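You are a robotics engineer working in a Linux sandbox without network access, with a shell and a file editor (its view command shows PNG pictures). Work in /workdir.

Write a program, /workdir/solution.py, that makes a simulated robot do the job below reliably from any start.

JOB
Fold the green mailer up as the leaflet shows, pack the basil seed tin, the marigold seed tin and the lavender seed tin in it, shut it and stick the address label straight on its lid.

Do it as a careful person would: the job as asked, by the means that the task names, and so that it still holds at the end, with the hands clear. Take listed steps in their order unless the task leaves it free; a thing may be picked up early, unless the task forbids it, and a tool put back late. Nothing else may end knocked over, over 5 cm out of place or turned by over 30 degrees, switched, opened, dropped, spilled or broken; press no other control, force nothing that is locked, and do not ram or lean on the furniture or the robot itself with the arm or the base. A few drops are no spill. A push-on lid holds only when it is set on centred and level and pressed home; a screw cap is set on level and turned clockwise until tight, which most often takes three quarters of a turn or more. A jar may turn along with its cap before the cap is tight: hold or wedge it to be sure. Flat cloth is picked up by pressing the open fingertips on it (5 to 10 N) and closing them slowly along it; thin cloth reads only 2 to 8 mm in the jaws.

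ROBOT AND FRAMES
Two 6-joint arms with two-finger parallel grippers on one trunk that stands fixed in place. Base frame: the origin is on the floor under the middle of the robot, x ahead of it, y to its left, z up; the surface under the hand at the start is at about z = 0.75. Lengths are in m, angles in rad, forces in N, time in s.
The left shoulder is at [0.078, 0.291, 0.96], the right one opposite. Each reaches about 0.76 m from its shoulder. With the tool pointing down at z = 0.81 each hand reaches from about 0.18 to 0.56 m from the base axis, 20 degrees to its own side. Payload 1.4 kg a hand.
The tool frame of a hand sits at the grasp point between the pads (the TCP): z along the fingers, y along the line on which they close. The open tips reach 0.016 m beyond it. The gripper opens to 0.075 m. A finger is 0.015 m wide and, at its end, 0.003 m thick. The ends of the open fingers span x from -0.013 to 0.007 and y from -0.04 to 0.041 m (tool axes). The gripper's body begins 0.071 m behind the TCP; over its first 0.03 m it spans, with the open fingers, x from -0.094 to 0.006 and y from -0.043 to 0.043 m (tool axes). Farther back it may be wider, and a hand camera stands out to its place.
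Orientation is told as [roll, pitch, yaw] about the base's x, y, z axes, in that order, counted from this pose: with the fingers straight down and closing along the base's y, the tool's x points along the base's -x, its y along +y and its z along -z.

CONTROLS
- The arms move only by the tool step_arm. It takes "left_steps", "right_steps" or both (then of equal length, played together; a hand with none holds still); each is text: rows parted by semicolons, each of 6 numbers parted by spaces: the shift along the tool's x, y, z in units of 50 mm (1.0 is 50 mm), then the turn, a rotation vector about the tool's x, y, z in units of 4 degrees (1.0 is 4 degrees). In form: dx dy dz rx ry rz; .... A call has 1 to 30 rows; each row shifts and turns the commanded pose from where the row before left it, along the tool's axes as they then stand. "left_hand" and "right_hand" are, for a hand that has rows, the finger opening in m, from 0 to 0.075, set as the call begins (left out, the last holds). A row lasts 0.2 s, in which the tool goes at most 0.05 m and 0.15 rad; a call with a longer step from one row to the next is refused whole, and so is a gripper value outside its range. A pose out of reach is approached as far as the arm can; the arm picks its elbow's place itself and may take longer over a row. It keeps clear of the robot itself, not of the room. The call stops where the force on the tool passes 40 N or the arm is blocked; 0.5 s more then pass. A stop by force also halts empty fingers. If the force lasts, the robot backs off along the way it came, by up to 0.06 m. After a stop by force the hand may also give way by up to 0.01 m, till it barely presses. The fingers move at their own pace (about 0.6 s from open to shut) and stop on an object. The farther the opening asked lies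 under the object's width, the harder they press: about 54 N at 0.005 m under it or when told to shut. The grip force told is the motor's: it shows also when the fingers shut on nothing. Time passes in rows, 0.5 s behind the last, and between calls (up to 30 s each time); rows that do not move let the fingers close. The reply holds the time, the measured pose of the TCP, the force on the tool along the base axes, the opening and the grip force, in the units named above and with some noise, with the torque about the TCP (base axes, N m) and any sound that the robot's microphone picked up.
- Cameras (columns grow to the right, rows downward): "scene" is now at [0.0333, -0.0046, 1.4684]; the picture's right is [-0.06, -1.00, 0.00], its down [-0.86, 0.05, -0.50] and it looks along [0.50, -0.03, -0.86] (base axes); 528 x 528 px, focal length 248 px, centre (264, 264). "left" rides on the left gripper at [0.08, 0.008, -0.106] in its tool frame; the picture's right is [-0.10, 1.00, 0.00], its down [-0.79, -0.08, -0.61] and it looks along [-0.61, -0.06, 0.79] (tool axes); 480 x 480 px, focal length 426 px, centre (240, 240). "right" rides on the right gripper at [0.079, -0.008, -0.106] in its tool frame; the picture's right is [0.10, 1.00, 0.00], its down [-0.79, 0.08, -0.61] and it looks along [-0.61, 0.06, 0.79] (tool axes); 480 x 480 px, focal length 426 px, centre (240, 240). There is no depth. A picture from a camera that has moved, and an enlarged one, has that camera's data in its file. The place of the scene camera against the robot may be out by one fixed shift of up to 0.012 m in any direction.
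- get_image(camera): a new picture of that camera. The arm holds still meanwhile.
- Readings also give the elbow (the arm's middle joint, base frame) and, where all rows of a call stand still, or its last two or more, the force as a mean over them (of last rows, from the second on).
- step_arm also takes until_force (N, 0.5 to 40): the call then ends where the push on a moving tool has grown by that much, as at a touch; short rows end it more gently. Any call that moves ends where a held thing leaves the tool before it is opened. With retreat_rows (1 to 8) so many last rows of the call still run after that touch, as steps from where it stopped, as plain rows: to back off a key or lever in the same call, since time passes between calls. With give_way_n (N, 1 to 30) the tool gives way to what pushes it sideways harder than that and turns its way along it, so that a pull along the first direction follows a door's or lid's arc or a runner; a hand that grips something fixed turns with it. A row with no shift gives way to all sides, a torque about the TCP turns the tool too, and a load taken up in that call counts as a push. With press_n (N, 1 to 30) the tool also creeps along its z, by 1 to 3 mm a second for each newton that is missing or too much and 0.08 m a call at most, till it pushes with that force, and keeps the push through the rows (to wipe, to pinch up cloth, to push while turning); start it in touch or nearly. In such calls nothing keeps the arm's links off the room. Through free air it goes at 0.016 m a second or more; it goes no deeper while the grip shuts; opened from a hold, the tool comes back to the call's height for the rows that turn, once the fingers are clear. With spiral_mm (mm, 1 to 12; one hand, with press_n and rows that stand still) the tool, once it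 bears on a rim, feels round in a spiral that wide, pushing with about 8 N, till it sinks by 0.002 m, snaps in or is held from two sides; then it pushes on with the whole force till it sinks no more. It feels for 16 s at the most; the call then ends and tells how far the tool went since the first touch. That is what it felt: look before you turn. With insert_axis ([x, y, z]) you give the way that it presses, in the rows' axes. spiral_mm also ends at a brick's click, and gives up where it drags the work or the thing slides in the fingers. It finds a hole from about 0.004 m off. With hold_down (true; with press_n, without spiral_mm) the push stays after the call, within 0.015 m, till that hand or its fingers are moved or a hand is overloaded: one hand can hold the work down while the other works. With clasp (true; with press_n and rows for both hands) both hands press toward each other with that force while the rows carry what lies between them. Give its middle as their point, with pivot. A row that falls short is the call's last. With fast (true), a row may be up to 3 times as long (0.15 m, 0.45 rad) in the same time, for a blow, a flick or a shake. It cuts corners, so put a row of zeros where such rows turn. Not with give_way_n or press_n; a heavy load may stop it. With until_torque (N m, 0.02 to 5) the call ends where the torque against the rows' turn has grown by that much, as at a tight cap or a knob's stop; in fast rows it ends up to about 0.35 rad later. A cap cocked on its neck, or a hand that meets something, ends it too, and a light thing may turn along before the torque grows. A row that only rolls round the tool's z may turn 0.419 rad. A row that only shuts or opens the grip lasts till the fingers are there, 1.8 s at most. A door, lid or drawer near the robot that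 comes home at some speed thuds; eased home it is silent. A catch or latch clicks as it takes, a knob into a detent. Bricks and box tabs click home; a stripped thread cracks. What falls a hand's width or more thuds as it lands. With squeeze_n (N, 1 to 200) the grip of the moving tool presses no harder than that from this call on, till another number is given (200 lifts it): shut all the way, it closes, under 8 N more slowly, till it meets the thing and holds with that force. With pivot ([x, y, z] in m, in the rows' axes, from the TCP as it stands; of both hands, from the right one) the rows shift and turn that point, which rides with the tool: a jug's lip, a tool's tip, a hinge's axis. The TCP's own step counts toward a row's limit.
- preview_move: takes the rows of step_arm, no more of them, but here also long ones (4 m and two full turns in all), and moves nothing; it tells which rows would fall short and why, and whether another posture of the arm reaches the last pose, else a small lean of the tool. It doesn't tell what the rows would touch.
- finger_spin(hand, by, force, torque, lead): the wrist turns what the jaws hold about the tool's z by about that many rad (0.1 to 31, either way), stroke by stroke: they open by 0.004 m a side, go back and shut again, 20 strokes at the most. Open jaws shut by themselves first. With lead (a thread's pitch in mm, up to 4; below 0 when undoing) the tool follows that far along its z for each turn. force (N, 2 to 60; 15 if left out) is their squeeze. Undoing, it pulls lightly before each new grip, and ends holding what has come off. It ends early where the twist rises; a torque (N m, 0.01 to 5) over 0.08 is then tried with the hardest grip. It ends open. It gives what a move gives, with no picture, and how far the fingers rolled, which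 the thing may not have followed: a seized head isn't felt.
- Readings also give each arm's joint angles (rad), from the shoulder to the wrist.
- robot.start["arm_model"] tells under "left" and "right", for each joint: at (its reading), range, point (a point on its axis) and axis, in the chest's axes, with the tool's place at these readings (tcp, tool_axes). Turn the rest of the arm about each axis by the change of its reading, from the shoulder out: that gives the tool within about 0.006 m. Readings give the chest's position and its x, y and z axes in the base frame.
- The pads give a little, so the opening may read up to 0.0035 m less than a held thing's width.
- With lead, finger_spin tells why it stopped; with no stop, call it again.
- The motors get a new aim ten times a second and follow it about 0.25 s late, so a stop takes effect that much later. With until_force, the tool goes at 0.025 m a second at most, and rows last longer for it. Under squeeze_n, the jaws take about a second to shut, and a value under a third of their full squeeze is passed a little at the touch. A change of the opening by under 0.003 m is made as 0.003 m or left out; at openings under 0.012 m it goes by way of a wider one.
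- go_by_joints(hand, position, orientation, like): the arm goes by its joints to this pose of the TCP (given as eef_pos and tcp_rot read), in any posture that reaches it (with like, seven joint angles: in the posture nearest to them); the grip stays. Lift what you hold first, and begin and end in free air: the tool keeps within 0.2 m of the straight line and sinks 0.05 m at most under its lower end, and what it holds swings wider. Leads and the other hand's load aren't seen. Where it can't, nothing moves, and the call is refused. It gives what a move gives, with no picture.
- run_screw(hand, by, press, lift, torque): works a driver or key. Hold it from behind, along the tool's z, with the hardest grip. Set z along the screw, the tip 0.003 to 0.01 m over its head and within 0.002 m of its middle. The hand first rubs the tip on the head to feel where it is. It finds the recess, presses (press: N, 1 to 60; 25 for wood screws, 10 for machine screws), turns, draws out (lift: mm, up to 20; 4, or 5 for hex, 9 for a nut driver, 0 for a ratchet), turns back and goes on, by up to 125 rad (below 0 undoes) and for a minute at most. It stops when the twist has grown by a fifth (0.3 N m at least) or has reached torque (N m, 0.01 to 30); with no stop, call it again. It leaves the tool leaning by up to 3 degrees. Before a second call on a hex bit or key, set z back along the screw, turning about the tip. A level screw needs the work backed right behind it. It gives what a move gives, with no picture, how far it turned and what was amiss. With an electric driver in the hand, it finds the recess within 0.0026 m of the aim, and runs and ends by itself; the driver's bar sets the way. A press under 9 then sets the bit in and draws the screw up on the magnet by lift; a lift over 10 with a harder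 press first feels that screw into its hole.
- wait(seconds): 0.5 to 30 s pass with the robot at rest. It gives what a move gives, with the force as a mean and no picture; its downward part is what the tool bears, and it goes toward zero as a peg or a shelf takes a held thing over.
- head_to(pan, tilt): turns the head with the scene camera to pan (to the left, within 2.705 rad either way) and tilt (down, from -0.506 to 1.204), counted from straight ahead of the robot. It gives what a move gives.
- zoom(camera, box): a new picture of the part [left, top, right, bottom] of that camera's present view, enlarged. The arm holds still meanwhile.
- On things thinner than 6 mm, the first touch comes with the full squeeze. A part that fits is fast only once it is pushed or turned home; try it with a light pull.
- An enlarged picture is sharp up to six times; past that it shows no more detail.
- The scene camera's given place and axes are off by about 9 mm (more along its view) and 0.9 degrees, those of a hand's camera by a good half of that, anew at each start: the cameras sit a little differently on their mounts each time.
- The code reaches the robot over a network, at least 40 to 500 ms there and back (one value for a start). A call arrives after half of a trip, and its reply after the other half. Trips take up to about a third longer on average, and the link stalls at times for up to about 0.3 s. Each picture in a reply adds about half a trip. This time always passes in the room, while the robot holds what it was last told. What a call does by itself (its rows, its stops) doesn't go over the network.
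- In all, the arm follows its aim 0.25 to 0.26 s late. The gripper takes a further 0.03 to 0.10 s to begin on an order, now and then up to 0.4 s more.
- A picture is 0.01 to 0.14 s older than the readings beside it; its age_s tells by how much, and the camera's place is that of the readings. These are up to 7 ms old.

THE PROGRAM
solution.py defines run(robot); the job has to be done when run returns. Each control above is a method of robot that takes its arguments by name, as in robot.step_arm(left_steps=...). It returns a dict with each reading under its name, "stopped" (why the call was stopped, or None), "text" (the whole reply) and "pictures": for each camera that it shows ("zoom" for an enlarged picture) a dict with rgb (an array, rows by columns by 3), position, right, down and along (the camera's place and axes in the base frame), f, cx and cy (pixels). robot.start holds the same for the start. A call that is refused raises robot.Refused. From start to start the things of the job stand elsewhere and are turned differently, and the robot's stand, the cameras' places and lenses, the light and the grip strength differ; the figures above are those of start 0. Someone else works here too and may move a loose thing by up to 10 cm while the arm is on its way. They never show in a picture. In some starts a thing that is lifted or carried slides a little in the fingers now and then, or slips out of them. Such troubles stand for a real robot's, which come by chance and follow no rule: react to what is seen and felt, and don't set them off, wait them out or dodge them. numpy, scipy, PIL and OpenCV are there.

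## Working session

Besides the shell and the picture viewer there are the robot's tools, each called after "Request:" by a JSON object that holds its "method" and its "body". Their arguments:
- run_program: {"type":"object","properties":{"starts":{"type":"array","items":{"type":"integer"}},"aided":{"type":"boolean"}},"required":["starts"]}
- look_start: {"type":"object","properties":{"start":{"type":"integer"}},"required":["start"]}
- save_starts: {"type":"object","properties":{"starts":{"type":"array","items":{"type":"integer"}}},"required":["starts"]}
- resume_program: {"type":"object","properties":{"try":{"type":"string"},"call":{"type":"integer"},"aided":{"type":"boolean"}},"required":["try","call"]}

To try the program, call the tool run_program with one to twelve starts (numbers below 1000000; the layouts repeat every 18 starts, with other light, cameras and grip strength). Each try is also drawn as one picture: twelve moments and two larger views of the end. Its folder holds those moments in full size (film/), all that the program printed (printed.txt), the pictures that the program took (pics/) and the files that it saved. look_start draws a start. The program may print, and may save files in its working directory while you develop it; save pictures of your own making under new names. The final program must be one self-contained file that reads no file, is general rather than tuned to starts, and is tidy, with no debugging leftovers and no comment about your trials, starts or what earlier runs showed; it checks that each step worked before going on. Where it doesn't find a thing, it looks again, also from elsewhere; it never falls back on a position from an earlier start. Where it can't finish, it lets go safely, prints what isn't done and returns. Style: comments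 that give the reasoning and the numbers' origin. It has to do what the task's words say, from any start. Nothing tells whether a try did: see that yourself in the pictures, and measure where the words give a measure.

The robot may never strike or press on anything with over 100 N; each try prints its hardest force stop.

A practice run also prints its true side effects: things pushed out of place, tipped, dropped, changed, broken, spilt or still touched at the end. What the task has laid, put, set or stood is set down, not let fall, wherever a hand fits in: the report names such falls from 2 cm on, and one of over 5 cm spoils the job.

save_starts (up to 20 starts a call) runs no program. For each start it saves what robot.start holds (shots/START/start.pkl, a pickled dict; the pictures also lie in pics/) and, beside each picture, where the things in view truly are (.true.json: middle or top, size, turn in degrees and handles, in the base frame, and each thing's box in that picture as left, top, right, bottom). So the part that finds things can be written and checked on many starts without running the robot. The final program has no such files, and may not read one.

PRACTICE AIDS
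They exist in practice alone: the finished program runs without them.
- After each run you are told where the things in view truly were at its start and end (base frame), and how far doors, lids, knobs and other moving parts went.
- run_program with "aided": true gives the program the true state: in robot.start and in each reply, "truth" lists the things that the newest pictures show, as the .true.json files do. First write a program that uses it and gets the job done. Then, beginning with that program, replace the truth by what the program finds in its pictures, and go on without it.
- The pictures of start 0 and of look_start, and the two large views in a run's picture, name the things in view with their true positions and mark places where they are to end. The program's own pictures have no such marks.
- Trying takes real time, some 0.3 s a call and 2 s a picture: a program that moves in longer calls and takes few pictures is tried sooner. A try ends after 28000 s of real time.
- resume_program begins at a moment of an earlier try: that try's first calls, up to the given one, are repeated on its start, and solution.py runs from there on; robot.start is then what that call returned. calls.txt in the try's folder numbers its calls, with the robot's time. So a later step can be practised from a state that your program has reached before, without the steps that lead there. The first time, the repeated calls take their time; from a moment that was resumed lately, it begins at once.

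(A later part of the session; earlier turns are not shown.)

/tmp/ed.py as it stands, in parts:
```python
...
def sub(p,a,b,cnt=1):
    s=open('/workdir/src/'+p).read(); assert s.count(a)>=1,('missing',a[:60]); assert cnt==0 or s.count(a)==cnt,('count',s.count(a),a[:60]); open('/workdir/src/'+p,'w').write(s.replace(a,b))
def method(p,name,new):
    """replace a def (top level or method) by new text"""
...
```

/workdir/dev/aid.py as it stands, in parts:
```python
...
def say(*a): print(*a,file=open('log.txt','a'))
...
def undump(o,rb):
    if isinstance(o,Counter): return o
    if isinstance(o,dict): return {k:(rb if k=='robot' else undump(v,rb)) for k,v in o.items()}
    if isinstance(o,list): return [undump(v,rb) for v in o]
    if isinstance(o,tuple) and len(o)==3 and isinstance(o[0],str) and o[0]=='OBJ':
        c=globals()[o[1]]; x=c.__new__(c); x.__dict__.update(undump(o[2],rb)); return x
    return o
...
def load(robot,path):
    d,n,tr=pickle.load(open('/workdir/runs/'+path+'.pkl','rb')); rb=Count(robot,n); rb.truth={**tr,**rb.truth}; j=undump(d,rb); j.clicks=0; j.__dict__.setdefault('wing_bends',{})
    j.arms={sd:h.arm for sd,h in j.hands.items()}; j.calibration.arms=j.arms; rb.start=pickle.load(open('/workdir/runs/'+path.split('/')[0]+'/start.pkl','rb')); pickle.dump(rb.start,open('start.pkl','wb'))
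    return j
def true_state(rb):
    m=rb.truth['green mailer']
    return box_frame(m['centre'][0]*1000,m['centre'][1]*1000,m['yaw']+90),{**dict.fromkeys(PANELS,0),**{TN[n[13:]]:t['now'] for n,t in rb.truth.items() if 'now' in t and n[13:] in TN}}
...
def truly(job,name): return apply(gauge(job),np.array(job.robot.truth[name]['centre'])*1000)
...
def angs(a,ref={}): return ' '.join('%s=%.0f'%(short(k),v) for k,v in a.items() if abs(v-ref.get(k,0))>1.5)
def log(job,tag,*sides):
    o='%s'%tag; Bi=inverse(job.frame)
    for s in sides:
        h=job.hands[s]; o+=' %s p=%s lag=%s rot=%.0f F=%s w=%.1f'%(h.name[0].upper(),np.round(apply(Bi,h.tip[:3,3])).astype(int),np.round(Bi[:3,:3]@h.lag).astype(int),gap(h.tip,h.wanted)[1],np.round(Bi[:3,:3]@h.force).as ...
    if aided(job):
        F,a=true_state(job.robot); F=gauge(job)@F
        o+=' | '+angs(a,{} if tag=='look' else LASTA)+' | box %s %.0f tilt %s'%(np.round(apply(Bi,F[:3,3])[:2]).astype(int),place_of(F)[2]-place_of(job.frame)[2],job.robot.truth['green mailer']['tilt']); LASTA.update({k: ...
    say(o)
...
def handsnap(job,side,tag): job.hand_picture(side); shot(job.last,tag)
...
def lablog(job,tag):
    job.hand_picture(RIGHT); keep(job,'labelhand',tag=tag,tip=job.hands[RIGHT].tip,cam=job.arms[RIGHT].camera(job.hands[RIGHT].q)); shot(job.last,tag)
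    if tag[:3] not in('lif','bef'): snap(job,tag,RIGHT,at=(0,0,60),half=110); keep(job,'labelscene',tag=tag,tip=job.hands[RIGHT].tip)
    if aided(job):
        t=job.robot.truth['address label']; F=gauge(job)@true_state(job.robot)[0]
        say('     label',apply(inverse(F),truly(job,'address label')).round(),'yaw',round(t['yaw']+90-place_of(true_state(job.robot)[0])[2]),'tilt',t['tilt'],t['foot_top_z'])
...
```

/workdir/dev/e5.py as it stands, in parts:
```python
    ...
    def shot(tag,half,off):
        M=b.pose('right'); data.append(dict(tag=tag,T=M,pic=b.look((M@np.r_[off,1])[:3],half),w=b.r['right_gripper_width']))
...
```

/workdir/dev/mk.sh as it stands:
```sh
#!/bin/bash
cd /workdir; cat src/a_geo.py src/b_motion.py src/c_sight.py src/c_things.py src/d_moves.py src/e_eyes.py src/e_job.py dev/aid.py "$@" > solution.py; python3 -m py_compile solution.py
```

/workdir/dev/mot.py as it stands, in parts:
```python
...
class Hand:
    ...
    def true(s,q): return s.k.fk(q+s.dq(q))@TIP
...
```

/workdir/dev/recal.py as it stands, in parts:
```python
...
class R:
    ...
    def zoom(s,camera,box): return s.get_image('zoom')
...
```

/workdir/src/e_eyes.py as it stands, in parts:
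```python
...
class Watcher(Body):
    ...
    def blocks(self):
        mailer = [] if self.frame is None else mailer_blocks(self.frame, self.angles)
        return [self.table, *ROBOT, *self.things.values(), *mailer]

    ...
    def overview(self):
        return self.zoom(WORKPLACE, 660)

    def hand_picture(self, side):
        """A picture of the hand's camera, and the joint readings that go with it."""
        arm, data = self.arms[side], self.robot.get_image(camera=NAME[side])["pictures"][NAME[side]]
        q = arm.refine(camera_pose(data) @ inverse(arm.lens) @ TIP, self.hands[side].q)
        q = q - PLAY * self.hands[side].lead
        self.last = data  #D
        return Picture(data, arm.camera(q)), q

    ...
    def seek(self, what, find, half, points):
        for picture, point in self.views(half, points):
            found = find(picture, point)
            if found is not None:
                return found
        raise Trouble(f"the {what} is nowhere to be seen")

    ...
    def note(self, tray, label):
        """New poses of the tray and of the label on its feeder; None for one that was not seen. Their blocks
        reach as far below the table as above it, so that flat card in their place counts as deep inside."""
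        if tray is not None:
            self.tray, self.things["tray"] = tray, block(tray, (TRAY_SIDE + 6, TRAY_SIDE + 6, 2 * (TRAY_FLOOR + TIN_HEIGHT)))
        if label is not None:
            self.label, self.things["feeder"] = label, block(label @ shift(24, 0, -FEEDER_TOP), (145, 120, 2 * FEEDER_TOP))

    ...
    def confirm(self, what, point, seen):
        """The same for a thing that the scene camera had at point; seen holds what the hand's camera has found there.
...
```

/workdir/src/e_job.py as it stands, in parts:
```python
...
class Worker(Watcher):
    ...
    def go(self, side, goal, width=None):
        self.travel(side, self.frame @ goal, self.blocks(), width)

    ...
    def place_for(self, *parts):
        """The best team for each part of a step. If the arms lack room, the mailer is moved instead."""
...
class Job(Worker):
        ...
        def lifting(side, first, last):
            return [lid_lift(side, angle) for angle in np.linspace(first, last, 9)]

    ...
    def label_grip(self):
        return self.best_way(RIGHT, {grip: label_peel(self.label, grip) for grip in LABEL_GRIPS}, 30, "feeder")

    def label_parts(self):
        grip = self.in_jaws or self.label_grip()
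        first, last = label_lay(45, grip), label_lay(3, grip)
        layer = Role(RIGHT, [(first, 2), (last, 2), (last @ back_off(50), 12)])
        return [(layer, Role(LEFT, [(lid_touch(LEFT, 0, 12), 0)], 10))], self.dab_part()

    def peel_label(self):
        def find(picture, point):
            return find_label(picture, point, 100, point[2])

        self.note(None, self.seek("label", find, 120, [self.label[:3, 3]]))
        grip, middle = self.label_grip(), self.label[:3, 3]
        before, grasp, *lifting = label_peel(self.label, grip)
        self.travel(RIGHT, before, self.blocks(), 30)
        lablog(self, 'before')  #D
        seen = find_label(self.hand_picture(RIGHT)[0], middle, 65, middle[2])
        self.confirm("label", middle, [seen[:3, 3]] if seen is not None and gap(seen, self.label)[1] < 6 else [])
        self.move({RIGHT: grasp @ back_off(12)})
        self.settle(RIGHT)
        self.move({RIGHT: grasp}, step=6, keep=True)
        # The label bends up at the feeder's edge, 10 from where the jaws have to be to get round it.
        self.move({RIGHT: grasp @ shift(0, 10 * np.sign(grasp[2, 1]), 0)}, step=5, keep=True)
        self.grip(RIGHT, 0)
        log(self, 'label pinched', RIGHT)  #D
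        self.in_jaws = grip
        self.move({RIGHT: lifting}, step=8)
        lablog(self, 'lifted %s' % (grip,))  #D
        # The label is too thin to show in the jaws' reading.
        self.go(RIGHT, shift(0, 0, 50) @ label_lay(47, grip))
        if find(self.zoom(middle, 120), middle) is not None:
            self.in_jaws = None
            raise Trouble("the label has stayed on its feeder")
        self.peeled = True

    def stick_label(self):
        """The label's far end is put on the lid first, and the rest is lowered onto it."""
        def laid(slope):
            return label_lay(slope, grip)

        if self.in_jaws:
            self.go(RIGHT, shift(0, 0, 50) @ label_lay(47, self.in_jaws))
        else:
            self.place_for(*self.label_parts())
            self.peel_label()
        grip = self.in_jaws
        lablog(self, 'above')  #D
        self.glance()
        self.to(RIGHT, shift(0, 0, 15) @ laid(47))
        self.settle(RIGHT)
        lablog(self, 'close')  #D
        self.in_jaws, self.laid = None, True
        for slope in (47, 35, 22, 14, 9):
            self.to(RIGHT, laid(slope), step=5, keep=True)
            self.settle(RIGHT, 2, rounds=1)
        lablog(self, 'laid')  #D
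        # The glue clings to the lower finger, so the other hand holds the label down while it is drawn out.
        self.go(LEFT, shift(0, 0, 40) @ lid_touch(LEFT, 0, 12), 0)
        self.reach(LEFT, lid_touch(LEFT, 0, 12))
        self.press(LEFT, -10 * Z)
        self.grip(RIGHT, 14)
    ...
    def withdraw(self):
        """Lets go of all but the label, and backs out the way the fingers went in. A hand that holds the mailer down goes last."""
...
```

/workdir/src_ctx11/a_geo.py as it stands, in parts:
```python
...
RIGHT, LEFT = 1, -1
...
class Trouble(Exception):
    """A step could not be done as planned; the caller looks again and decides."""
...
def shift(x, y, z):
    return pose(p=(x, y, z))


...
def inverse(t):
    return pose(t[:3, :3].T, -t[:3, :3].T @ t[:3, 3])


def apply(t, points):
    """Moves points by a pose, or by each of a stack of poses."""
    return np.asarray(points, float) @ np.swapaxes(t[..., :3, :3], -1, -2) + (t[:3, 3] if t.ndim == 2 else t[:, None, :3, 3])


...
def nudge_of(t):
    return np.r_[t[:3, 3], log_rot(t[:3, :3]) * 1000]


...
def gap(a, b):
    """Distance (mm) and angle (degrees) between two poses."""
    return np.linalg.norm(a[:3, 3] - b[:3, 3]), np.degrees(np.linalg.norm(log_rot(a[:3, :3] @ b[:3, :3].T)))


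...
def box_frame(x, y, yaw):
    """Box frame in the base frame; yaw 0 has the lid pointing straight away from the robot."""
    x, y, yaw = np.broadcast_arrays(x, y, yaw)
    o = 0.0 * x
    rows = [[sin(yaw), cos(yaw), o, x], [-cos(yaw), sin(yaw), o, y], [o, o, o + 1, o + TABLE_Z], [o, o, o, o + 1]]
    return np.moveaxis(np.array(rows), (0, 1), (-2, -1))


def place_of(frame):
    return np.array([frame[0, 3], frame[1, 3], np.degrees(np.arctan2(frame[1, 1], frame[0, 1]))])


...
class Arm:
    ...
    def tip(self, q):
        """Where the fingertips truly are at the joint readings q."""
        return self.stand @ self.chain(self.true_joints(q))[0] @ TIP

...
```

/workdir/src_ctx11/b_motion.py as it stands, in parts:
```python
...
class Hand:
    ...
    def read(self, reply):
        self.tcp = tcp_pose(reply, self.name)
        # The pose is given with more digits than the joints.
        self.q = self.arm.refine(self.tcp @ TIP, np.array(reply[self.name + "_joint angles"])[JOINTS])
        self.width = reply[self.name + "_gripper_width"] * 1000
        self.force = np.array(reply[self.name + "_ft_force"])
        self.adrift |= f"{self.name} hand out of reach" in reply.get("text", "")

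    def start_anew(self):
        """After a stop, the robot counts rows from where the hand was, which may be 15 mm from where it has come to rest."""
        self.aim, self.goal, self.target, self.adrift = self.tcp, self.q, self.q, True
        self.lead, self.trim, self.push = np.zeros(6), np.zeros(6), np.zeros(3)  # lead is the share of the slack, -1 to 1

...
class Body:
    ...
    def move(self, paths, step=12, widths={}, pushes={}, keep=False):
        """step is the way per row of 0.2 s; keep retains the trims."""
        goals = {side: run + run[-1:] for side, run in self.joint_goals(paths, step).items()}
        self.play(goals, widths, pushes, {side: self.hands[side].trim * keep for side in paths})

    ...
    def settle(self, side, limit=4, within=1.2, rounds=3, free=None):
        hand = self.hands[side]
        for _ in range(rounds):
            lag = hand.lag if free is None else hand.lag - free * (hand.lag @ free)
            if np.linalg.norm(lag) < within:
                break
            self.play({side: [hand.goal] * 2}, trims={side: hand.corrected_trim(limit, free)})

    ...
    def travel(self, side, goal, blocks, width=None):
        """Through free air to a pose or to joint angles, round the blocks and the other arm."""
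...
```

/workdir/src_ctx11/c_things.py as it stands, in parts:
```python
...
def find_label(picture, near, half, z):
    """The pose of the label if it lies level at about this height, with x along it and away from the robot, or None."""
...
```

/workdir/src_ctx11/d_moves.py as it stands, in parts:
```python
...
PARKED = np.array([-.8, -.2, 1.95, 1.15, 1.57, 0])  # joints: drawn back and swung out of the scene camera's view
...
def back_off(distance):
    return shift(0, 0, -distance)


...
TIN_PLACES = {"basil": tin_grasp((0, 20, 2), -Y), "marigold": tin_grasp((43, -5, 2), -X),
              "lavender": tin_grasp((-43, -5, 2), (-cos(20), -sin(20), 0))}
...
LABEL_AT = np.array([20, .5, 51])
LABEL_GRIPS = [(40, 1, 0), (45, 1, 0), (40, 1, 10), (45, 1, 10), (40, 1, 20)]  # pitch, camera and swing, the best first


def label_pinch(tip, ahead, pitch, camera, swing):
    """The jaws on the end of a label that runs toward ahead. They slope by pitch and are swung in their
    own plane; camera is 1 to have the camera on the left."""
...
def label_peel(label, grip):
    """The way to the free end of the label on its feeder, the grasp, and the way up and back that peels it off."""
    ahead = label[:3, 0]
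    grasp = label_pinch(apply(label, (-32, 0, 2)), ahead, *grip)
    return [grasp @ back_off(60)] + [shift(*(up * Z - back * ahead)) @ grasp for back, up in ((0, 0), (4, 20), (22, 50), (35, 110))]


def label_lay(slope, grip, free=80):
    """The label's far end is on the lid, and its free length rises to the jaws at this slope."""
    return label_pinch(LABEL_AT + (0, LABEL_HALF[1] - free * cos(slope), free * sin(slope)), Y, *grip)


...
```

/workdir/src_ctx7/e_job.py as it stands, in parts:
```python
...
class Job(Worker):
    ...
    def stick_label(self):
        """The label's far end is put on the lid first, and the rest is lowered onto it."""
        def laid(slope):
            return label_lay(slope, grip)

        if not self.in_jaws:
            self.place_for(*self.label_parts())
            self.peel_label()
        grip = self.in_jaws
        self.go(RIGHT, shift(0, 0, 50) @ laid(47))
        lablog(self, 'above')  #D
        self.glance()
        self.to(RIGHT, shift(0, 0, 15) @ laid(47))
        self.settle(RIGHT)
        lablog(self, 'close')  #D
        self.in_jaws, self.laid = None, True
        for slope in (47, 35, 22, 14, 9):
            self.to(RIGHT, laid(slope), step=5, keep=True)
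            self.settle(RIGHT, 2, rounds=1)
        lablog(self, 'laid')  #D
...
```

```bash
cd /workdir; cat > dev/z5.py <<'E'
def setup(robot,path):
    j=load(robot,path)
    for sd,h in j.hands.items():
        h.read(robot.start); h.start_anew(); h.goal=PARKED.copy(); h.target=PARKED.copy()
        j.frame=None; j.travel(sd,PARKED,[])
    j.overview(); F,a=true_state(j.robot)
    t0=[t for t in __import__('json').load(open('/workdir/shots/%s/pics/000_scene.true.json'%path.split('start')[1].split('/')[0]))['things'] if t['name']=='green mailer'][0]
    j.G=box_frame(*j.calibration.places[0])@inverse(box_frame(t0['centre'][0]*1000,t0['centre'][1]*1000,t0['yaw']+90))
    j.frame,j.angles=j.G@F,a; j.seen_angles=dict(a); j.packed=set(TIN_PLACES); j.doing='label'
    say('gauge',j.G.round(3),place_of(j.frame),angs(a))
    return j
def stage(j,tag):
    h=j.hands[RIGHT]; handsnap(j,RIGHT,tag); j.zoom(j.label[:3,3],90); shot(j.last,tag); Li=inverse(j.label); t=j.robot.truth['address label']
    say(tag,'tip',apply(Li,h.tip[:3,3]).round(1),'lag',(Li[:3,:3]@h.lag).round(1),'rot %.1f'%gap(h.tip,h.wanted)[1],'F',(Li[:3,:3]@h.force).round(),'w %.1f'%h.width,'label',apply(Li,truly(j,'address label')).round(1),t['tilt'],t['foot_top_z'])
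E
cat > dev/z6.py <<'E'
def run(robot):
    self=j=setup(robot,'re_092_start1007/cal')
    def find(picture, point): return find_label(picture, point, 100, point[2])
    self.note(None, self.seek("label", find, 120, [self.label[:3, 3]]))
    grip, middle = self.label_grip(), self.label[:3, 3]
    before, grasp, *lifting = label_peel(self.label, grip)
    self.travel(RIGHT, before, self.blocks(), 30)
    seen = find_label(self.hand_picture(RIGHT)[0], middle, 65, middle[2])
    say('seen',seen is not None and nudge_of(inverse(self.label)@seen).round(1)); stage(j,'before')
    self.move({RIGHT: grasp @ back_off(12)}); stage(j,'near')
    self.settle(RIGHT); stage(j,'settled')
    self.move({RIGHT: grasp}, step=6, keep=True); stage(j,'in')
    self.move({RIGHT: grasp @ shift(0, 10 * np.sign(grasp[2, 1]), 0)}, step=5, keep=True); stage(j,'raised')
    self.grip(RIGHT, 0); stage(j,'gripped')
    self.move({RIGHT: lifting[:1]}, step=8); stage(j,'lift1')
    self.move({RIGHT: lifting[1:]}, step=8); stage(j,'lifted')
E
head -c 600 shots/1007/pics/000_scene.true.json; dev/mk.sh dev/z5.py dev/z6.py
```

```text
{"time_s": 0.0, "things": [{"name": "green mailer", "centre": [0.482, -0.14, 0.751], "size": [0.171, 0.107, 0.002], "yaw": -115.0, "tilt": 0, "foot_top_z": [0.75, 0.752], "box": [240, 231, 301, 269]}, {"name": "basil seed tin", "centre": [0.507, 0.204, 0.782], "size": [0.042, 0.042, 0.017], "yaw": -86.0, "tilt": 0, "foot_top_z": [0.774, 0.791], "box": [146, 250, 163, 265]}, {"name": "green mailer inside", "top": [0.486, -0.142, 0.752], "size": [0.132, 0.081], "yaw": -115.0}, {"name": "marigold seed tin", "centre": [0.512, 0.128, 0.782], "size": [0.042, 0.042, 0.017], "yaw": -86.0, "tilt": 0, "
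```

Request:
{"method": "resume_program", "body": {"try": "092_start1007", "call": 1169, "aided": true}}

```text
start 1007: the program ran to its end; ended at 2230 s after 33 calls; force stops 0; side effects: sp label is still touched; picture: runs/094_start1007/film.png
truly, at the start (base frame, m): green mailer middle [0.482, -0.14, 0.751], turned -115.0 degrees; basil seed tin middle [0.507, 0.204, 0.782], turned -86.0 degrees; green mailer inside top [0.486, -0.142, 0.752], turned -115.0 degrees; marigold seed tin middle [0.512, 0.128, 0.782], turned -86.0 degrees; lavender seed tin middle [0.583, 0.21, 0.782], turned -86.0 degrees; address label middle [0.574, -0.47, 0.825], turned -90.0 degrees; green mailer right front ear middle [0.367, -0.204, 0.751], turned to -0.0 degrees (shut 90.0, open 0.0); green mailer front wall middle [0.412, -0.107, 0.751], turned to 0.0 degrees (shut 90.0, open 0.0); green mailer right outer wall middle [0.435, -0.241, 0.751], turned to -0.0 degrees (shut 90.0, open 0.0); green mailer right wall top middle [0.423, -0.265, 0.751], turned to 0.0 degrees (shut 90.0, open 0.0); green mailer right inner wall middle [0.412, -0.29, 0.751], turned to 0.0 degrees (shut 90.0, open 0.0); green mailer left front ear middle [0.459, -0.011, 0.751], turned to -0.0 degrees (shut 90.0, open 0.0); green mailer right back ear middle [0.506, -0.27, 0.751], turned to 0.0 degrees (shut 90.0, open 0.0); green mailer back wall middle [0.553, -0.174, 0.751], turned to -0.0 degrees (shut 90.0, open 0.0); green mailer left outer wall middle [0.53, -0.04, 0.751], turned to -0.0 degrees (shut 90.0, open 0.0); green mailer left wall top middle [0.542, -0.015, 0.751], turned to 0.0 degrees (shut 90.0, open 0.0)
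truly, at the end (base frame, m): basil seed tin middle [0.458, 0.002, 0.76], turned -47.0 degrees; address label middle [0.528, -0.467, 0.908], turned -90.0 degrees; label feeder middle [0.61, -0.47, 0.787], turned -90.0 degrees; calculator one key middle [0.687, -0.694, 0.766], slid to -0.0 (shut 0.0, open 0.002); calculator four key middle [0.708, -0.694, 0.766], slid to -0.0 (shut 0.0, open 0.002); calculator seven key middle [0.729, -0.694, 0.766], slid to -0.0 (shut 0.0, open 0.002); calculator eight key middle [0.729, -0.718, 0.766], slid to -0.0 (shut 0.0, open 0.002); calculator middle [0.725, -0.73, 0.757], turned -90.0 degrees; green mailer right wall top middle [0.476, -0.085, 0.801], turned to 95.5 degrees (shut 90.0, open 0.0); green mailer right inner wall middle [0.475, -0.082, 0.776], turned to 84.4 degrees (shut 90.0, open 0.0); earbud case middle [0.88, -0.53, 0.762], turned -120.0 degrees; highlighter middle [0.89, -0.455, 0.757], turned 176.0 degrees
truly, parts that move: green mailer right front ear turns from 90 (shut) to 0 (open) degrees: -0 at the start, -14.7 to 153.3 on the way, 89.5 at the end; green mailer front wall turns from 90 (shut) to 0 (open) degrees: 0 at the start, 0 to 144.8 on the way, 89.3 at the end; green mailer right outer wall turns from 90 (shut) to 0 (open) degrees: -0 at the start, -0.1 to 90.6 on the way, 89.5 at the end; green mailer right wall top turns from 90 (shut) to 0 (open) degrees: 0 at the start, -1.2 to 96.1 on the way, 95.5 at the end; green mailer right inner wall turns from 90 (shut) to 0 (open) degrees: 0 at the start, -0.1 to 149.9 on the way, 84.4 at the end; green mailer left front ear turns from 90 (shut) to 0 (open) degrees: -0 at the start, -14.7 to 149.9 on the way, 89.5 at the end; green mailer right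 back ear turns from 90 (shut) to 0 (open) degrees: 0 at the start, -8.5 to 151.6 on the way, 89.5 at the end; green mailer back wall turns from 90 (shut) to 0 (open) degrees: -0 at the start, -0 to 141.8 on the way, 91.1 at the end
```

```bash
cd /workdir; grep -v "\[m" runs/094_start1007/log.txt; ls runs | tail -4
```

```text
gauge [[ 1.     0.008  0.     6.161]
 [-0.008  1.     0.     0.756]
 [ 0.     0.     1.     0.   ]
 [ 0.     0.     0.     1.   ]] [445.06162537 -12.92758199  25.51924702] 
way 1.00 (40, 1, 0)
seen [ 1.3 -0.7  0.   0.   0.  10.5]
before tip [-79.1   2.1  35.9] lag [ 1.1 -2.1  4.7] rot 0.8 F [ 0. -1.  1.] w 30.0 label [-2.2 -2.   0. ] 0 [0.824, 0.826]
near tip [-42.8   1.2   4.6] lag [ 1.6 -1.2  5.1] rot 0.7 F [-2.  1.  0.] w 30.0 label [-2.2 -2.   0. ] 0 [0.824, 0.826]
settled tip [-41.2  -2.8   8.8] lag [-0.   2.8  0.9] rot 0.5 F [-1.  1.  2.] w 30.0 label [-2.2 -2.   0. ] 0 [0.824, 0.826]
in tip [-30.9  -0.3  -0.2] lag [-1.1  0.3  2.2] rot 0.4 F [-3.  1.  2.] w 30.0 label [-2.2 -2.   0. ] 0 [0.824, 0.826]
raised tip [-26.5  -1.    4.5] lag [1.  1.  5.1] rot 1.1 F [-0. -1. -1.] w 30.0 label [-2.2 -2.   1. ] 0 [0.825, 0.827]
gripped tip [-24.4   0.2  19.4] lag [-1.1 -0.2 -9.8] rot 0.2 F [-2.  0.  1.] w 0.3 label [ 5.8 -2.  14. ] 14 [0.825, 0.853]
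lift1 tip [-36.3   1.9  21.7] lag [ 0.3 -1.9  0.3] rot 0.2 F [ 2. -1. -1.] w 0.3 label [-5.2  2.  15. ] 15 [0.825, 0.855]
lifted tip [-68.6   0.5 109.3] lag [ 1.6 -0.5  2.7] rot 0.4 F [-0. -1. -2.] w 0.3 label [-47.2   0.9  83. ] 48 [0.874, 0.942]
092_start1007
092_start1010
094_start1007
re_092_start1007
```

View /workdir/runs/094_start1007/m0.jpg

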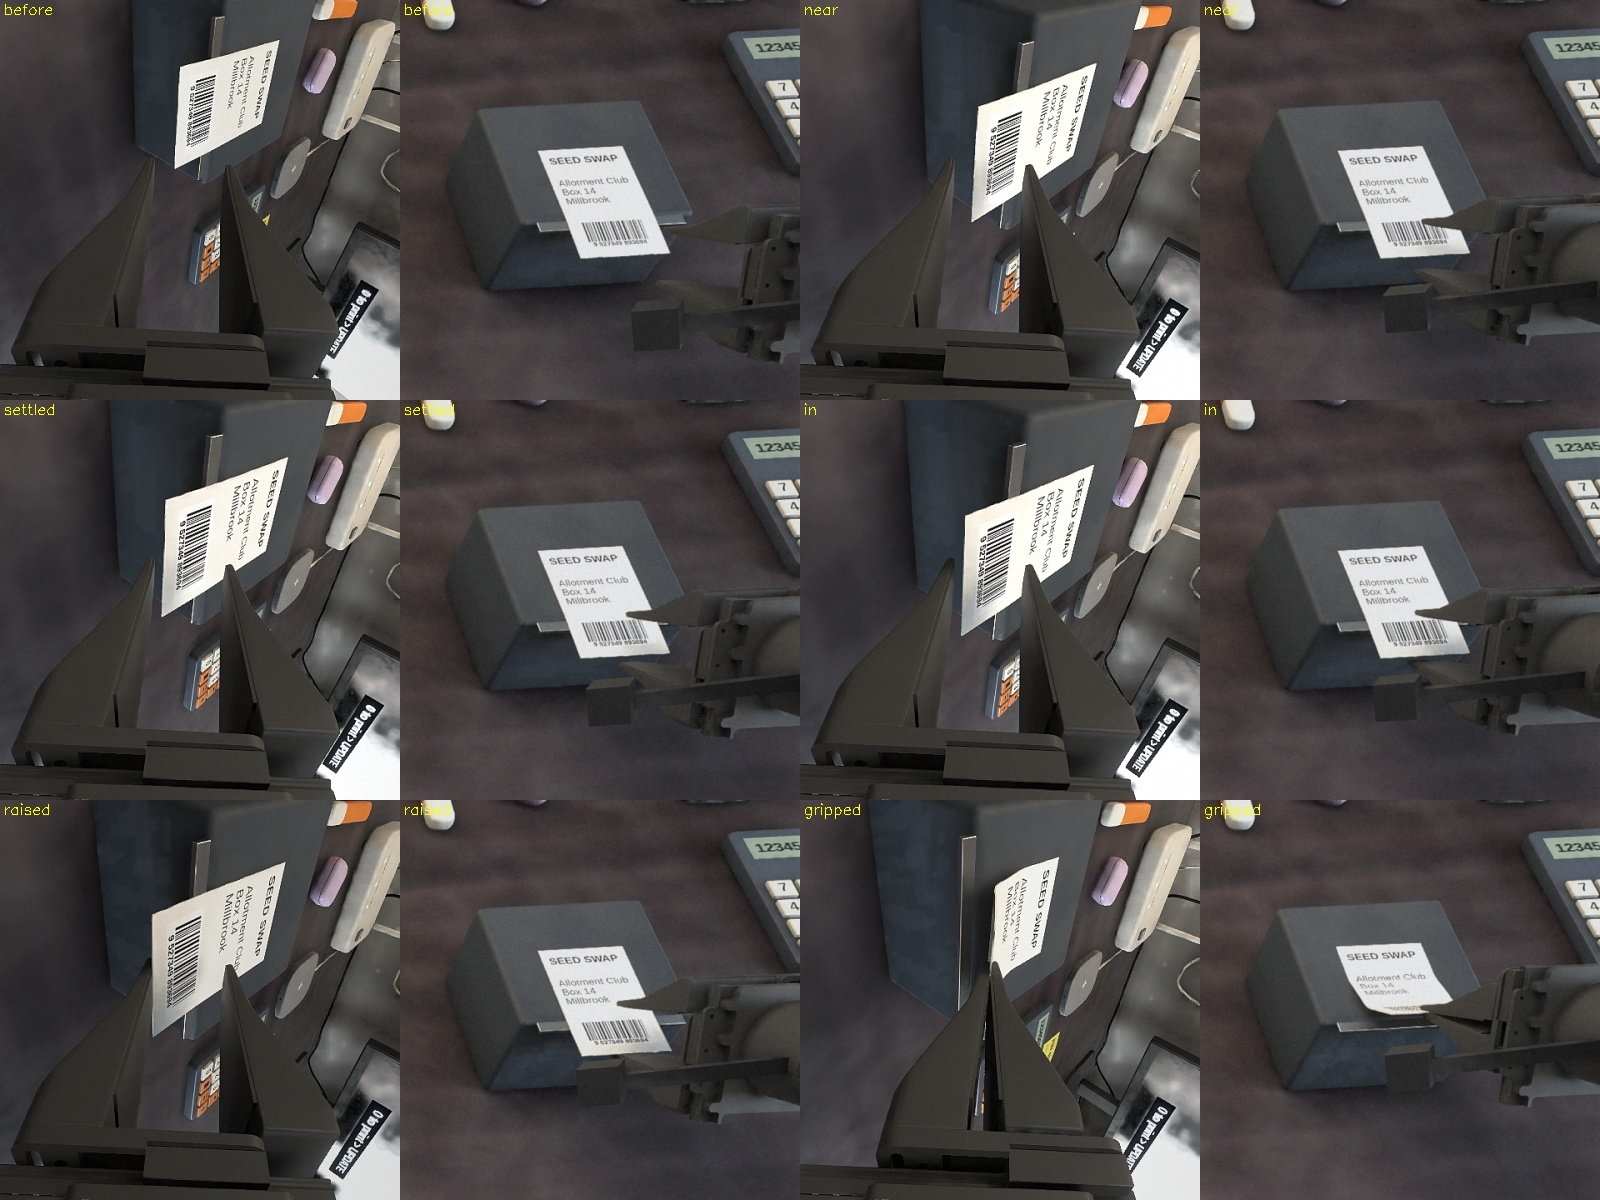

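```bash
cd /workdir; cp -r src src_ctx12; cat > /tmp/e1.py <<'E'
exec(open('/workdir/dev/ed.py').read())
method('e_job.py','peel_label','''    def feel_label(self):
        """The label reads 0.2 to 0.3 in the jaws."""
        self.peeled = self.hands[RIGHT].width > .1
        if not self.peeled:
            self.in_jaws = None
            raise Trouble("the label is not in the jaws")

    def peel_label(self):
        self.note(None, self.seek("label", lambda picture, point: find_label(picture, point, 100, point[2]), 120, [self.label[:3, 3]]))
        grip, middle = self.label_grip(), self.label[:3, 3]
        before, grasp, *lifting = label_peel(self.label, grip)
        self.travel(RIGHT, before, self.blocks(), LABEL_OPENING)
        lablog(self, 'before')  #D
        seen = find_label(self.hand_picture(RIGHT)[0], middle, 65, middle[2])
        self.confirm("label", middle, [seen[:3, 3]] if seen is not None and gap(seen, self.label)[1] < 6 else [])
        self.move({RIGHT: grasp @ back_off(16)})
        self.settle(RIGHT)
        self.move({RIGHT: [grasp, lifting[0]]}, step=6, keep=True)
        log(self, 'label raised', RIGHT)  #D
        self.grip(RIGHT, 0)
        log(self, 'label pinched', RIGHT)  #D
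        self.feel_label()
        self.in_jaws = grip
        self.move({RIGHT: lifting[1:]}, step=8)
        lablog(self, 'lifted %s' % (grip,))  #D
''')
sub('e_job.py','''        if self.in_jaws:
            self.go(RIGHT, shift(0, 0, 50) @ label_lay(47, self.in_jaws))
        else:
            self.place_for(*self.label_parts())
            self.peel_label()
        grip = self.in_jaws
''','''        if not self.in_jaws:
            self.place_for(*self.label_parts())
            self.peel_label()
        self.feel_label()
        grip = self.in_jaws
        self.go(RIGHT, shift(0, 0, 50) @ laid(47))
''',1)
sub('e_job.py','''        lablog(self, 'close')  #D
''','''        lablog(self, 'close')  #D
        self.feel_label()
''',1)
sub('e_job.py','for grip in LABEL_GRIPS}, 30, "feeder")','for grip in LABEL_GRIPS}, LABEL_OPENING, "feeder")',1)
sub('d_moves.py','''the best first


def label_pinch''','''the best first
LABEL_OPENING = 48  # the lower finger then passes 12 under the label's free end


def label_pinch''',1)
sub('d_moves.py','''    """The way to the free end of the label on its feeder, the grasp, and the way up and back that peels it off."""
    ahead = label[:3, 0]
    grasp = label_pinch(apply(label, (-32, 0, 2)), ahead, *grip)
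    return [grasp @ back_off(60)] + [shift(*(up * Z - back * ahead)) @ grasp for back, up in ((0, 0), (4, 20), (22, 50), (35, 110))]''',
'''    """The way round the free end of the label on its feeder, and the way up and back that peels it off. The jaws
    shut at the first pose of that way: in line with the feeder's edge, where the label bends."""
    ahead = label[:3, 0]
    grasp = label_pinch(apply(label, (-32, 0, 2)), ahead, *grip)
    return [grasp @ back_off(60)] + [shift(*(up * Z - back * ahead)) @ grasp for back, up in ((0, 0), (-9, 11), (4, 24), (22, 50), (35, 110))]''',1)
E
python3 /tmp/e1.py; cat > dev/z6.py <<'E'
_peel=label_peel
def attempt(j,opening,up,deep):
    global label_peel,LABEL_OPENING,lablog
    LABEL_OPENING=opening; lablog=lambda *a:None
    def label_peel(label,grip):
        P=_peel(label,grip); return [p@shift(0,up*np.sign(p[2,1]),deep) for p in P]
    say('ATTEMPT',opening,up,deep)
    try: j.peel_label(); stage(j,'ok'); return True
    except Trouble as t: say('TROUBLE',t); stage(j,'miss'); j.withdraw()
def run(robot):
    j=setup(robot,'re_092_start1007/cal')
    for a in eval(open('/workdir/dev/plan.txt').read()):
        if attempt(j,*a): break
E
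echo "[(30,6,0),(48,9,0)]" > dev/plan.txt; dev/mk.sh dev/z5.py dev/z6.py
```

```text
(no output)
```

Request:
{"method": "resume_program", "body": {"try": "092_start1007", "call": 1169, "aided": true}}

```text
start 1007: the program crashed; ended at 2212 s after 5 calls; force stops 0; side effects: none; picture: runs/095_start1007/film.png
truly, at the start (base frame, m): green mailer middle [0.482, -0.14, 0.751], turned -115.0 degrees; basil seed tin middle [0.507, 0.204, 0.782], turned -86.0 degrees; green mailer inside top [0.486, -0.142, 0.752], turned -115.0 degrees; marigold seed tin middle [0.512, 0.128, 0.782], turned -86.0 degrees; lavender seed tin middle [0.583, 0.21, 0.782], turned -86.0 degrees; address label middle [0.574, -0.47, 0.825], turned -90.0 degrees; green mailer right front ear middle [0.367, -0.204, 0.751], turned to -0.0 degrees (shut 90.0, open 0.0); green mailer front wall middle [0.412, -0.107, 0.751], turned to 0.0 degrees (shut 90.0, open 0.0); green mailer right outer wall middle [0.435, -0.241, 0.751], turned to -0.0 degrees (shut 90.0, open 0.0); green mailer right wall top middle [0.423, -0.265, 0.751], turned to 0.0 degrees (shut 90.0, open 0.0); green mailer right inner wall middle [0.412, -0.29, 0.751], turned to 0.0 degrees (shut 90.0, open 0.0); green mailer left front ear middle [0.459, -0.011, 0.751], turned to -0.0 degrees (shut 90.0, open 0.0); green mailer right back ear middle [0.506, -0.27, 0.751], turned to 0.0 degrees (shut 90.0, open 0.0); green mailer back wall middle [0.553, -0.174, 0.751], turned to -0.0 degrees (shut 90.0, open 0.0); green mailer left outer wall middle [0.53, -0.04, 0.751], turned to -0.0 degrees (shut 90.0, open 0.0); green mailer left wall top middle [0.542, -0.015, 0.751], turned to 0.0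 degrees (shut 90.0, open 0.0)
truly, at the end (base frame, m): address label middle [0.574, -0.47, 0.825], turned -90.0 degrees; label feeder middle [0.61, -0.47, 0.787], turned -90.0 degrees
truly, parts that move: green mailer right front ear turns from 90 (shut) to 0 (open) degrees: -0 at the start, -0 to -0 on the way, -0 at the end; green mailer front wall turns from 90 (shut) to 0 (open) degrees: 0 at the start, 0 to 0 on the way, 0 at the end; green mailer right outer wall turns from 90 (shut) to 0 (open) degrees: -0 at the start, -0 to -0 on the way, -0 at the end; green mailer right wall top turns from 90 (shut) to 0 (open) degrees: 0 at the start, 0 to 0 on the way, 0 at the end; green mailer right inner wall turns from 90 (shut) to 0 (open) degrees: 0 at the start, 0 to 0 on the way, 0 at the end; green mailer left front ear turns from 90 (shut) to 0 (open) degrees: -0 at the start, -0 to -0 on the way, -0 at the end; green mailer right back ear turns from 90 (shut) to 0 (open) degrees: 0 at the start, 0 to 0 on the way, 0 at the end; green mailer back wall turns from 90 (shut) to 0 (open) degrees: -0 at the start, -0 to -0 on the way, -0 at the end
Traceback (most recent call last):
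  File "solution.py", line 2750, in run
    j=setup(robot,'re_092_start1007/cal')
  File "solution.py", line 2731, in setup
    j.overview(); F,a=true_state(j.robot)
                      ~~~~~~~~~~^^^^^^^^^
  File "solution.py", line 2651, in true_state
    m=rb.truth['green mailer']
      ~~~~~~~~^^^^^^^^^^^^^^^^
KeyError: 'green mailer'
```

```bash
cd /workdir; grep -v "\[m" $(ls -d runs/[01]*_start1007 | tail -1)/log.txt | tail -n +5 | cut -c1-170
```

```text
grep: runs/095_start1007/log.txt: No such file or directory
```

```bash
cd /workdir; ls runs/095_start1007 runs/095_start1007/pics; tail -7 runs/095_start1007/calls.txt; cat runs/095_start1007/forces.txt; head -4 runs/094_start1007/forces.txt
```

```text
runs/095_start1007:
calls.txt
film
film.png
forces.txt
pics
printed.txt
solution.py
start.pkl

runs/095_start1007/pics:
1244_zoom.json
1244_zoom.png
1168 2203.5 s get_image
1169 2207.8 s step_arm
1170 2209.0 s step_arm
1171 2209.8 s go_by_joints
1172 2210.9 s step_arm
1173 2211.7 s go_by_joints
1174 2211.8 s zoom
1 step r L [225 466 991] F[1 1 0] w75 R [ 221 -466  989] F[0 0 0] w0 
2 go_b  L [225 466 991] F[1 0 0] w75 R [ 222 -466  989] F[0 0 0] w0 
3 step l L [223 465 990] F[1 0 1] w75 R [ 222 -466  990] F[0 1 0] w0 
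4 go_b  L [223 465 990] F[0 0 0] w75 R [ 222 -466  990] F[0 0 0] w0 
1 step r L [225 466 991] F[1 1 0] w75 R [ 221 -466  989] F[0 0 0] w0 
2 go_b  L [225 466 991] F[1 0 0] w75 R [ 222 -466  989] F[0 0 0] w0 
3 step l L [223 465 990] F[1 0 1] w75 R [ 222 -466  990] F[0 1 0] w0 
4 go_b  L [223 465 990] F[0 0 0] w75 R [ 222 -466  990] F[0 0 0] w0 
```

View /workdir/runs/095_start1007/film.png

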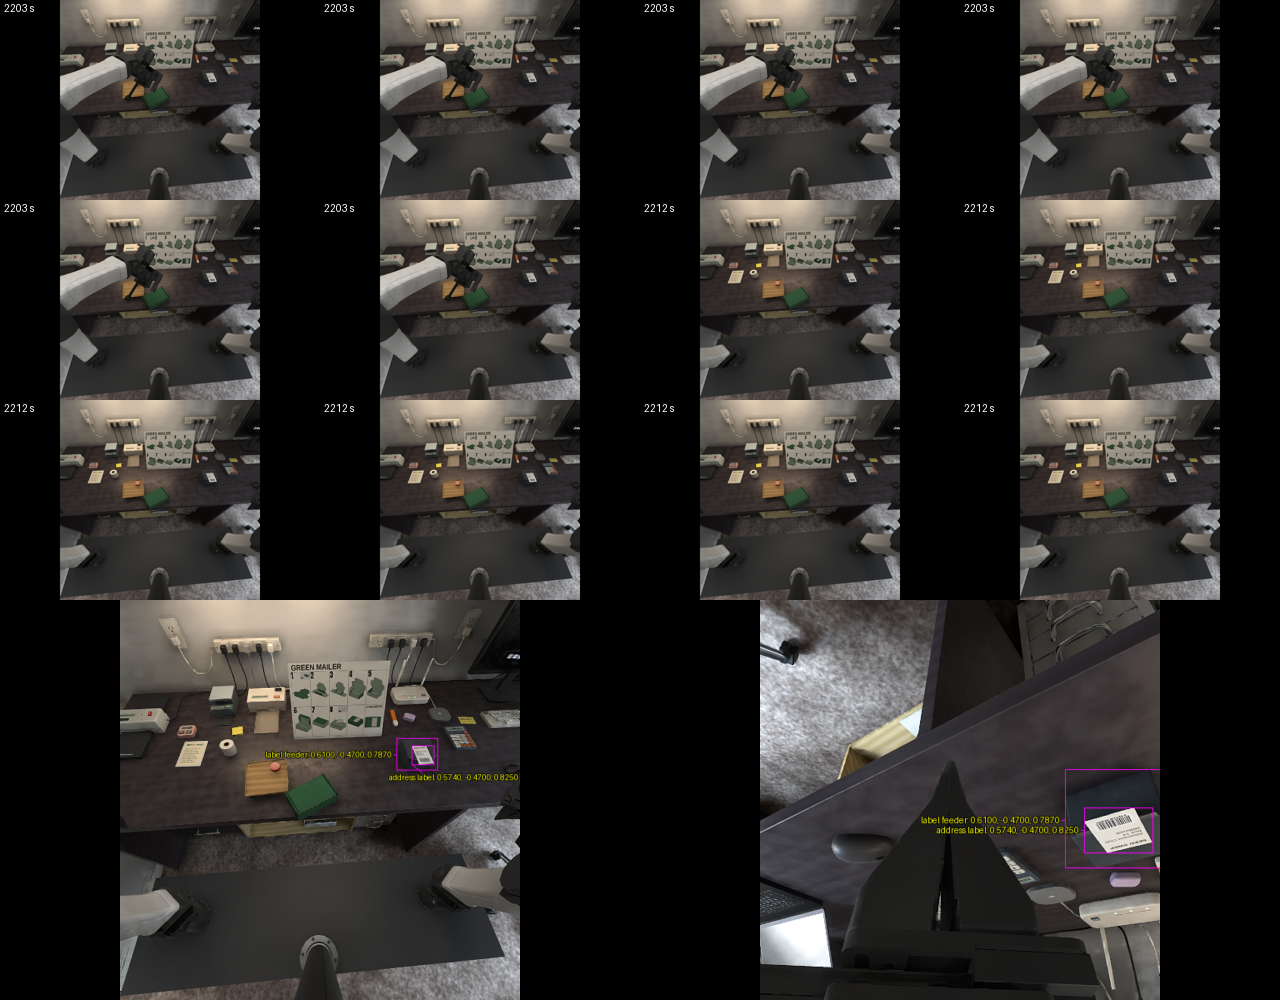

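```bash
cd /workdir; python3 - <<'E'
s=open('dev/z5.py').read()
s=s.replace("j.overview(); F,a=true_state(j.robot)","a=dict(undump(pickle.load(open('/workdir/runs/089_start197/s31.pkl','rb'))[0],None).angles)").replace("j.G@F,a;","box_frame(445.06,-12.93,25.52),a;")
open('dev/z5.py','w').write(s)
E
dev/mk.sh dev/z5.py dev/z6.py
```

```text
(no output)
```

Request:
{"method": "resume_program", "body": {"try": "092_start1007", "call": 1169, "aided": true}}

```text
start 1007: the program ran to its end; ended at 2246 s after 29 calls; force stops 0; side effects: sp label is still touched; picture: runs/096_start1007/film.png
truly, at the start (base frame, m): green mailer middle [0.482, -0.14, 0.751], turned -115.0 degrees; basil seed tin middle [0.507, 0.204, 0.782], turned -86.0 degrees; green mailer inside top [0.486, -0.142, 0.752], turned -115.0 degrees; marigold seed tin middle [0.512, 0.128, 0.782], turned -86.0 degrees; lavender seed tin middle [0.583, 0.21, 0.782], turned -86.0 degrees; address label middle [0.574, -0.47, 0.825], turned -90.0 degrees; green mailer right front ear middle [0.367, -0.204, 0.751], turned to -0.0 degrees (shut 90.0, open 0.0); green mailer front wall middle [0.412, -0.107, 0.751], turned to 0.0 degrees (shut 90.0, open 0.0); green mailer right outer wall middle [0.435, -0.241, 0.751], turned to -0.0 degrees (shut 90.0, open 0.0); green mailer right wall top middle [0.423, -0.265, 0.751], turned to 0.0 degrees (shut 90.0, open 0.0); green mailer right inner wall middle [0.412, -0.29, 0.751], turned to 0.0 degrees (shut 90.0, open 0.0); green mailer left front ear middle [0.459, -0.011, 0.751], turned to -0.0 degrees (shut 90.0, open 0.0); green mailer right back ear middle [0.506, -0.27, 0.751], turned to 0.0 degrees (shut 90.0, open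 0.0); green mailer back wall middle [0.553, -0.174, 0.751], turned to -0.0 degrees (shut 90.0, open 0.0); green mailer left outer wall middle [0.53, -0.04, 0.751], turned to -0.0 degrees (shut 90.0, open 0.0); green mailer left wall top middle [0.542, -0.015, 0.751], turned to 0.0 degrees (shut 90.0, open 0.0)
truly, at the end (base frame, m): address label middle [0.538, -0.468, 0.914], turned -90.0 degrees; label feeder middle [0.61, -0.47, 0.787], turned -90.0 degrees; calculator zero key middle [0.666, -0.694, 0.766], slid to -0.0 (shut 0.0, open 0.002); calculator four key middle [0.708, -0.694, 0.766], slid to -0.0 (shut 0.0, open 0.002); calculator seven key middle [0.729, -0.694, 0.766], slid to -0.0 (shut 0.0, open 0.002); calculator eight key middle [0.729, -0.718, 0.766], slid to -0.0 (shut 0.0, open 0.002); calculator middle [0.725, -0.73, 0.757], turned -90.0 degrees; green mailer right wall top middle [0.476, -0.085, 0.801], turned to 95.5 degrees (shut 90.0, open 0.0); green mailer right outer wall middle [0.477, -0.087, 0.776], turned to 89.5 degrees (shut 90.0, open 0.0); green mailer right inner wall middle [0.475, -0.082, 0.776], turned to 84.4 degrees (shut 90.0, open 0.0); green mailer right lid wing middle [0.472, -0.079, 0.78], turned to 90.3 degrees (shut 90.0, open 0.0); earbud case middle [0.88, -0.53, 0.762], turned -120.0 degrees; highlighter middle [0.89, -0.455, 0.757], turned 176.0 degrees
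truly, parts that move: green mailer right front ear turns from 90 (shut) to 0 (open) degrees: -0 at the start, -0 to -0 on the way, -0 at the end; green mailer front wall turns from 90 (shut) to 0 (open) degrees: 0 at the start, 0 to 0 on the way, 0 at the end; green mailer right outer wall turns from 90 (shut) to 0 (open) degrees: -0 at the start, -0 to 89.5 on the way, 89.5 at the end; green mailer right wall top turns from 90 (shut) to 0 (open) degrees: 0 at the start, 0 to 95.5 on the way, 95.5 at the end; green mailer right inner wall turns from 90 (shut) to 0 (open) degrees: 0 at the start, 0 to 84.4 on the way, 84.4 at the end; green mailer left front ear turns from 90 (shut) to 0 (open) degrees: -0 at the start, -0 to -0 on the way, -0 at the end; green mailer right back ear turns from 90 (shut) to 0 (open) degrees: 0 at the start, 0 to 0 on the way, 0 at the end; green mailer back wall turns from 90 (shut) to 0 (open) degrees: -0 at the start, -0 to -0 on the way, -0 at the end
```

```bash
cd /workdir; grep -v "\[m" $(ls -d runs/[01]*_start1007 | tail -1)/log.txt | tail -n +5 | cut -c1-170
```

```text
ATTEMPT 30 6 0
way 1.00 (40, 1, 0)
confirm label [array([ 1., -1.,  0.])]
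label raised R p=[ 459 -108   86] lag=[ 5 13  6] rot=3 F=[-2 -5  1] w=30.2
label pinched R p=[463 -96  97] lag=[ 1  1 -4] rot=1 F=[ 0  0 -1] w=0.0
TROUBLE the label is not in the jaws
miss tip [-20.8   0.2  21.8] lag [ 1.7 -0.2 -4.2] rot 1.2 F [ 0.  0. -1.] w 0.0 label [-2.2 -2.1  0. ] 0 [0.824, 0.826]
ATTEMPT 48 9 0
way 1.00 (40, 1, 0)
confirm label [array([ 1., -0.,  0.])]
label raised R p=[463 -99  88] lag=[2 5 7] rot=2 F=[-1 -2 -1] w=48.1
label pinched R p=[462 -94 103] lag=[ 3  1 -8] rot=0 F=[-2 -1  0] w=0.3
ok tip [-62.2  -0.  116.7] lag [ 1.  -0.   2.3] rot 0.5 F [-0.  0. -2.] w 0.3 label [-38.2   0.4  89. ] 47 [0.879, 0.948]
```

```bash
cd /workdir; echo "[(48,-7,5),(48,-7,5),(48,0,0)]" > dev/plan.txt
```

```text
(no output)
```

Request:
{"method": "resume_program", "body": {"try": "092_start1007", "call": 1169, "aided": true}}

```text
start 1007: the program ran to its end; ended at 2228 s after 16 calls; force stops 0; side effects: sp label is still touched; picture: runs/097_start1007/film.png
truly, at the start (base frame, m): green mailer middle [0.482, -0.14, 0.751], turned -115.0 degrees; basil seed tin middle [0.507, 0.204, 0.782], turned -86.0 degrees; green mailer inside top [0.486, -0.142, 0.752], turned -115.0 degrees; marigold seed tin middle [0.512, 0.128, 0.782], turned -86.0 degrees; lavender seed tin middle [0.583, 0.21, 0.782], turned -86.0 degrees; address label middle [0.574, -0.47, 0.825], turned -90.0 degrees; green mailer right front ear middle [0.367, -0.204, 0.751], turned to -0.0 degrees (shut 90.0, open 0.0); green mailer front wall middle [0.412, -0.107, 0.751], turned to 0.0 degrees (shut 90.0, open 0.0); green mailer right outer wall middle [0.435, -0.241, 0.751], turned to -0.0 degrees (shut 90.0, open 0.0); green mailer right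 wall top middle [0.423, -0.265, 0.751], turned to 0.0 degrees (shut 90.0, open 0.0); green mailer right inner wall middle [0.412, -0.29, 0.751], turned to 0.0 degrees (shut 90.0, open 0.0); green mailer left front ear middle [0.459, -0.011, 0.751], turned to -0.0 degrees (shut 90.0, open 0.0); green mailer right back ear middle [0.506, -0.27, 0.751], turned to 0.0 degrees (shut 90.0, open 0.0); green mailer back wall middle [0.553, -0.174, 0.751], turned to -0.0 degrees (shut 90.0, open 0.0); green mailer left outer wall middle [0.53, -0.04, 0.751], turned to -0.0 degrees (shut 90.0, open 0.0); green mailer left wall top middle [0.542, -0.015, 0.751], turned to 0.0 degrees (shut 90.0, open 0.0)
truly, at the end (base frame, m): address label middle [0.521, -0.468, 0.908], turned -90.0 degrees; label feeder middle [0.61, -0.47, 0.787], turned -90.0 degrees; calculator one key middle [0.687, -0.694, 0.766], slid to -0.0 (shut 0.0, open 0.002); calculator four key middle [0.708, -0.694, 0.766], slid to -0.0 (shut 0.0, open 0.002); calculator seven key middle [0.729, -0.694, 0.766], slid to -0.0 (shut 0.0, open 0.002); calculator eight key middle [0.729, -0.718, 0.766], slid to -0.0 (shut 0.0, open 0.002); calculator middle [0.725, -0.73, 0.757], turned -90.0 degrees; green mailer right wall top middle [0.476, -0.085, 0.801], turned to 95.5 degrees (shut 90.0, open 0.0); green mailer right outer wall middle [0.477, -0.087, 0.776], turned to 89.5 degrees (shut 90.0, open 0.0); green mailer right inner wall middle [0.475, -0.082, 0.776], turned to 84.4 degrees (shut 90.0, open 0.0); green mailer right lid wing middle [0.472, -0.079, 0.78], turned to 90.3 degrees (shut 90.0, open 0.0); earbud case middle [0.88, -0.53, 0.762], turned -120.0 degrees; highlighter middle [0.89, -0.455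, 0.757], turned 176.0 degrees
truly, parts that move: green mailer right front ear turns from 90 (shut) to 0 (open) degrees: -0 at the start, -0 to -0 on the way, -0 at the end; green mailer front wall turns from 90 (shut) to 0 (open) degrees: 0 at the start, 0 to 0 on the way, 0 at the end; green mailer right outer wall turns from 90 (shut) to 0 (open) degrees: -0 at the start, -0 to 89.5 on the way, 89.5 at the end; green mailer right wall top turns from 90 (shut) to 0 (open) degrees: 0 at the start, 0 to 95.5 on the way, 95.5 at the end; green mailer right inner wall turns from 90 (shut) to 0 (open) degrees: 0 at the start, 0 to 84.4 on the way, 84.4 at the end; green mailer left front ear turns from 90 (shut) to 0 (open) degrees: -0 at the start, -0 to -0 on the way, -0 at the end; green mailer right back ear turns from 90 (shut) to 0 (open) degrees: 0 at the start, 0 to 0 on the way, 0 at the end; green mailer back wall turns from 90 (shut) to 0 (open) degrees: -0 at the start, -0 to -0 on the way, -0 at the end
```

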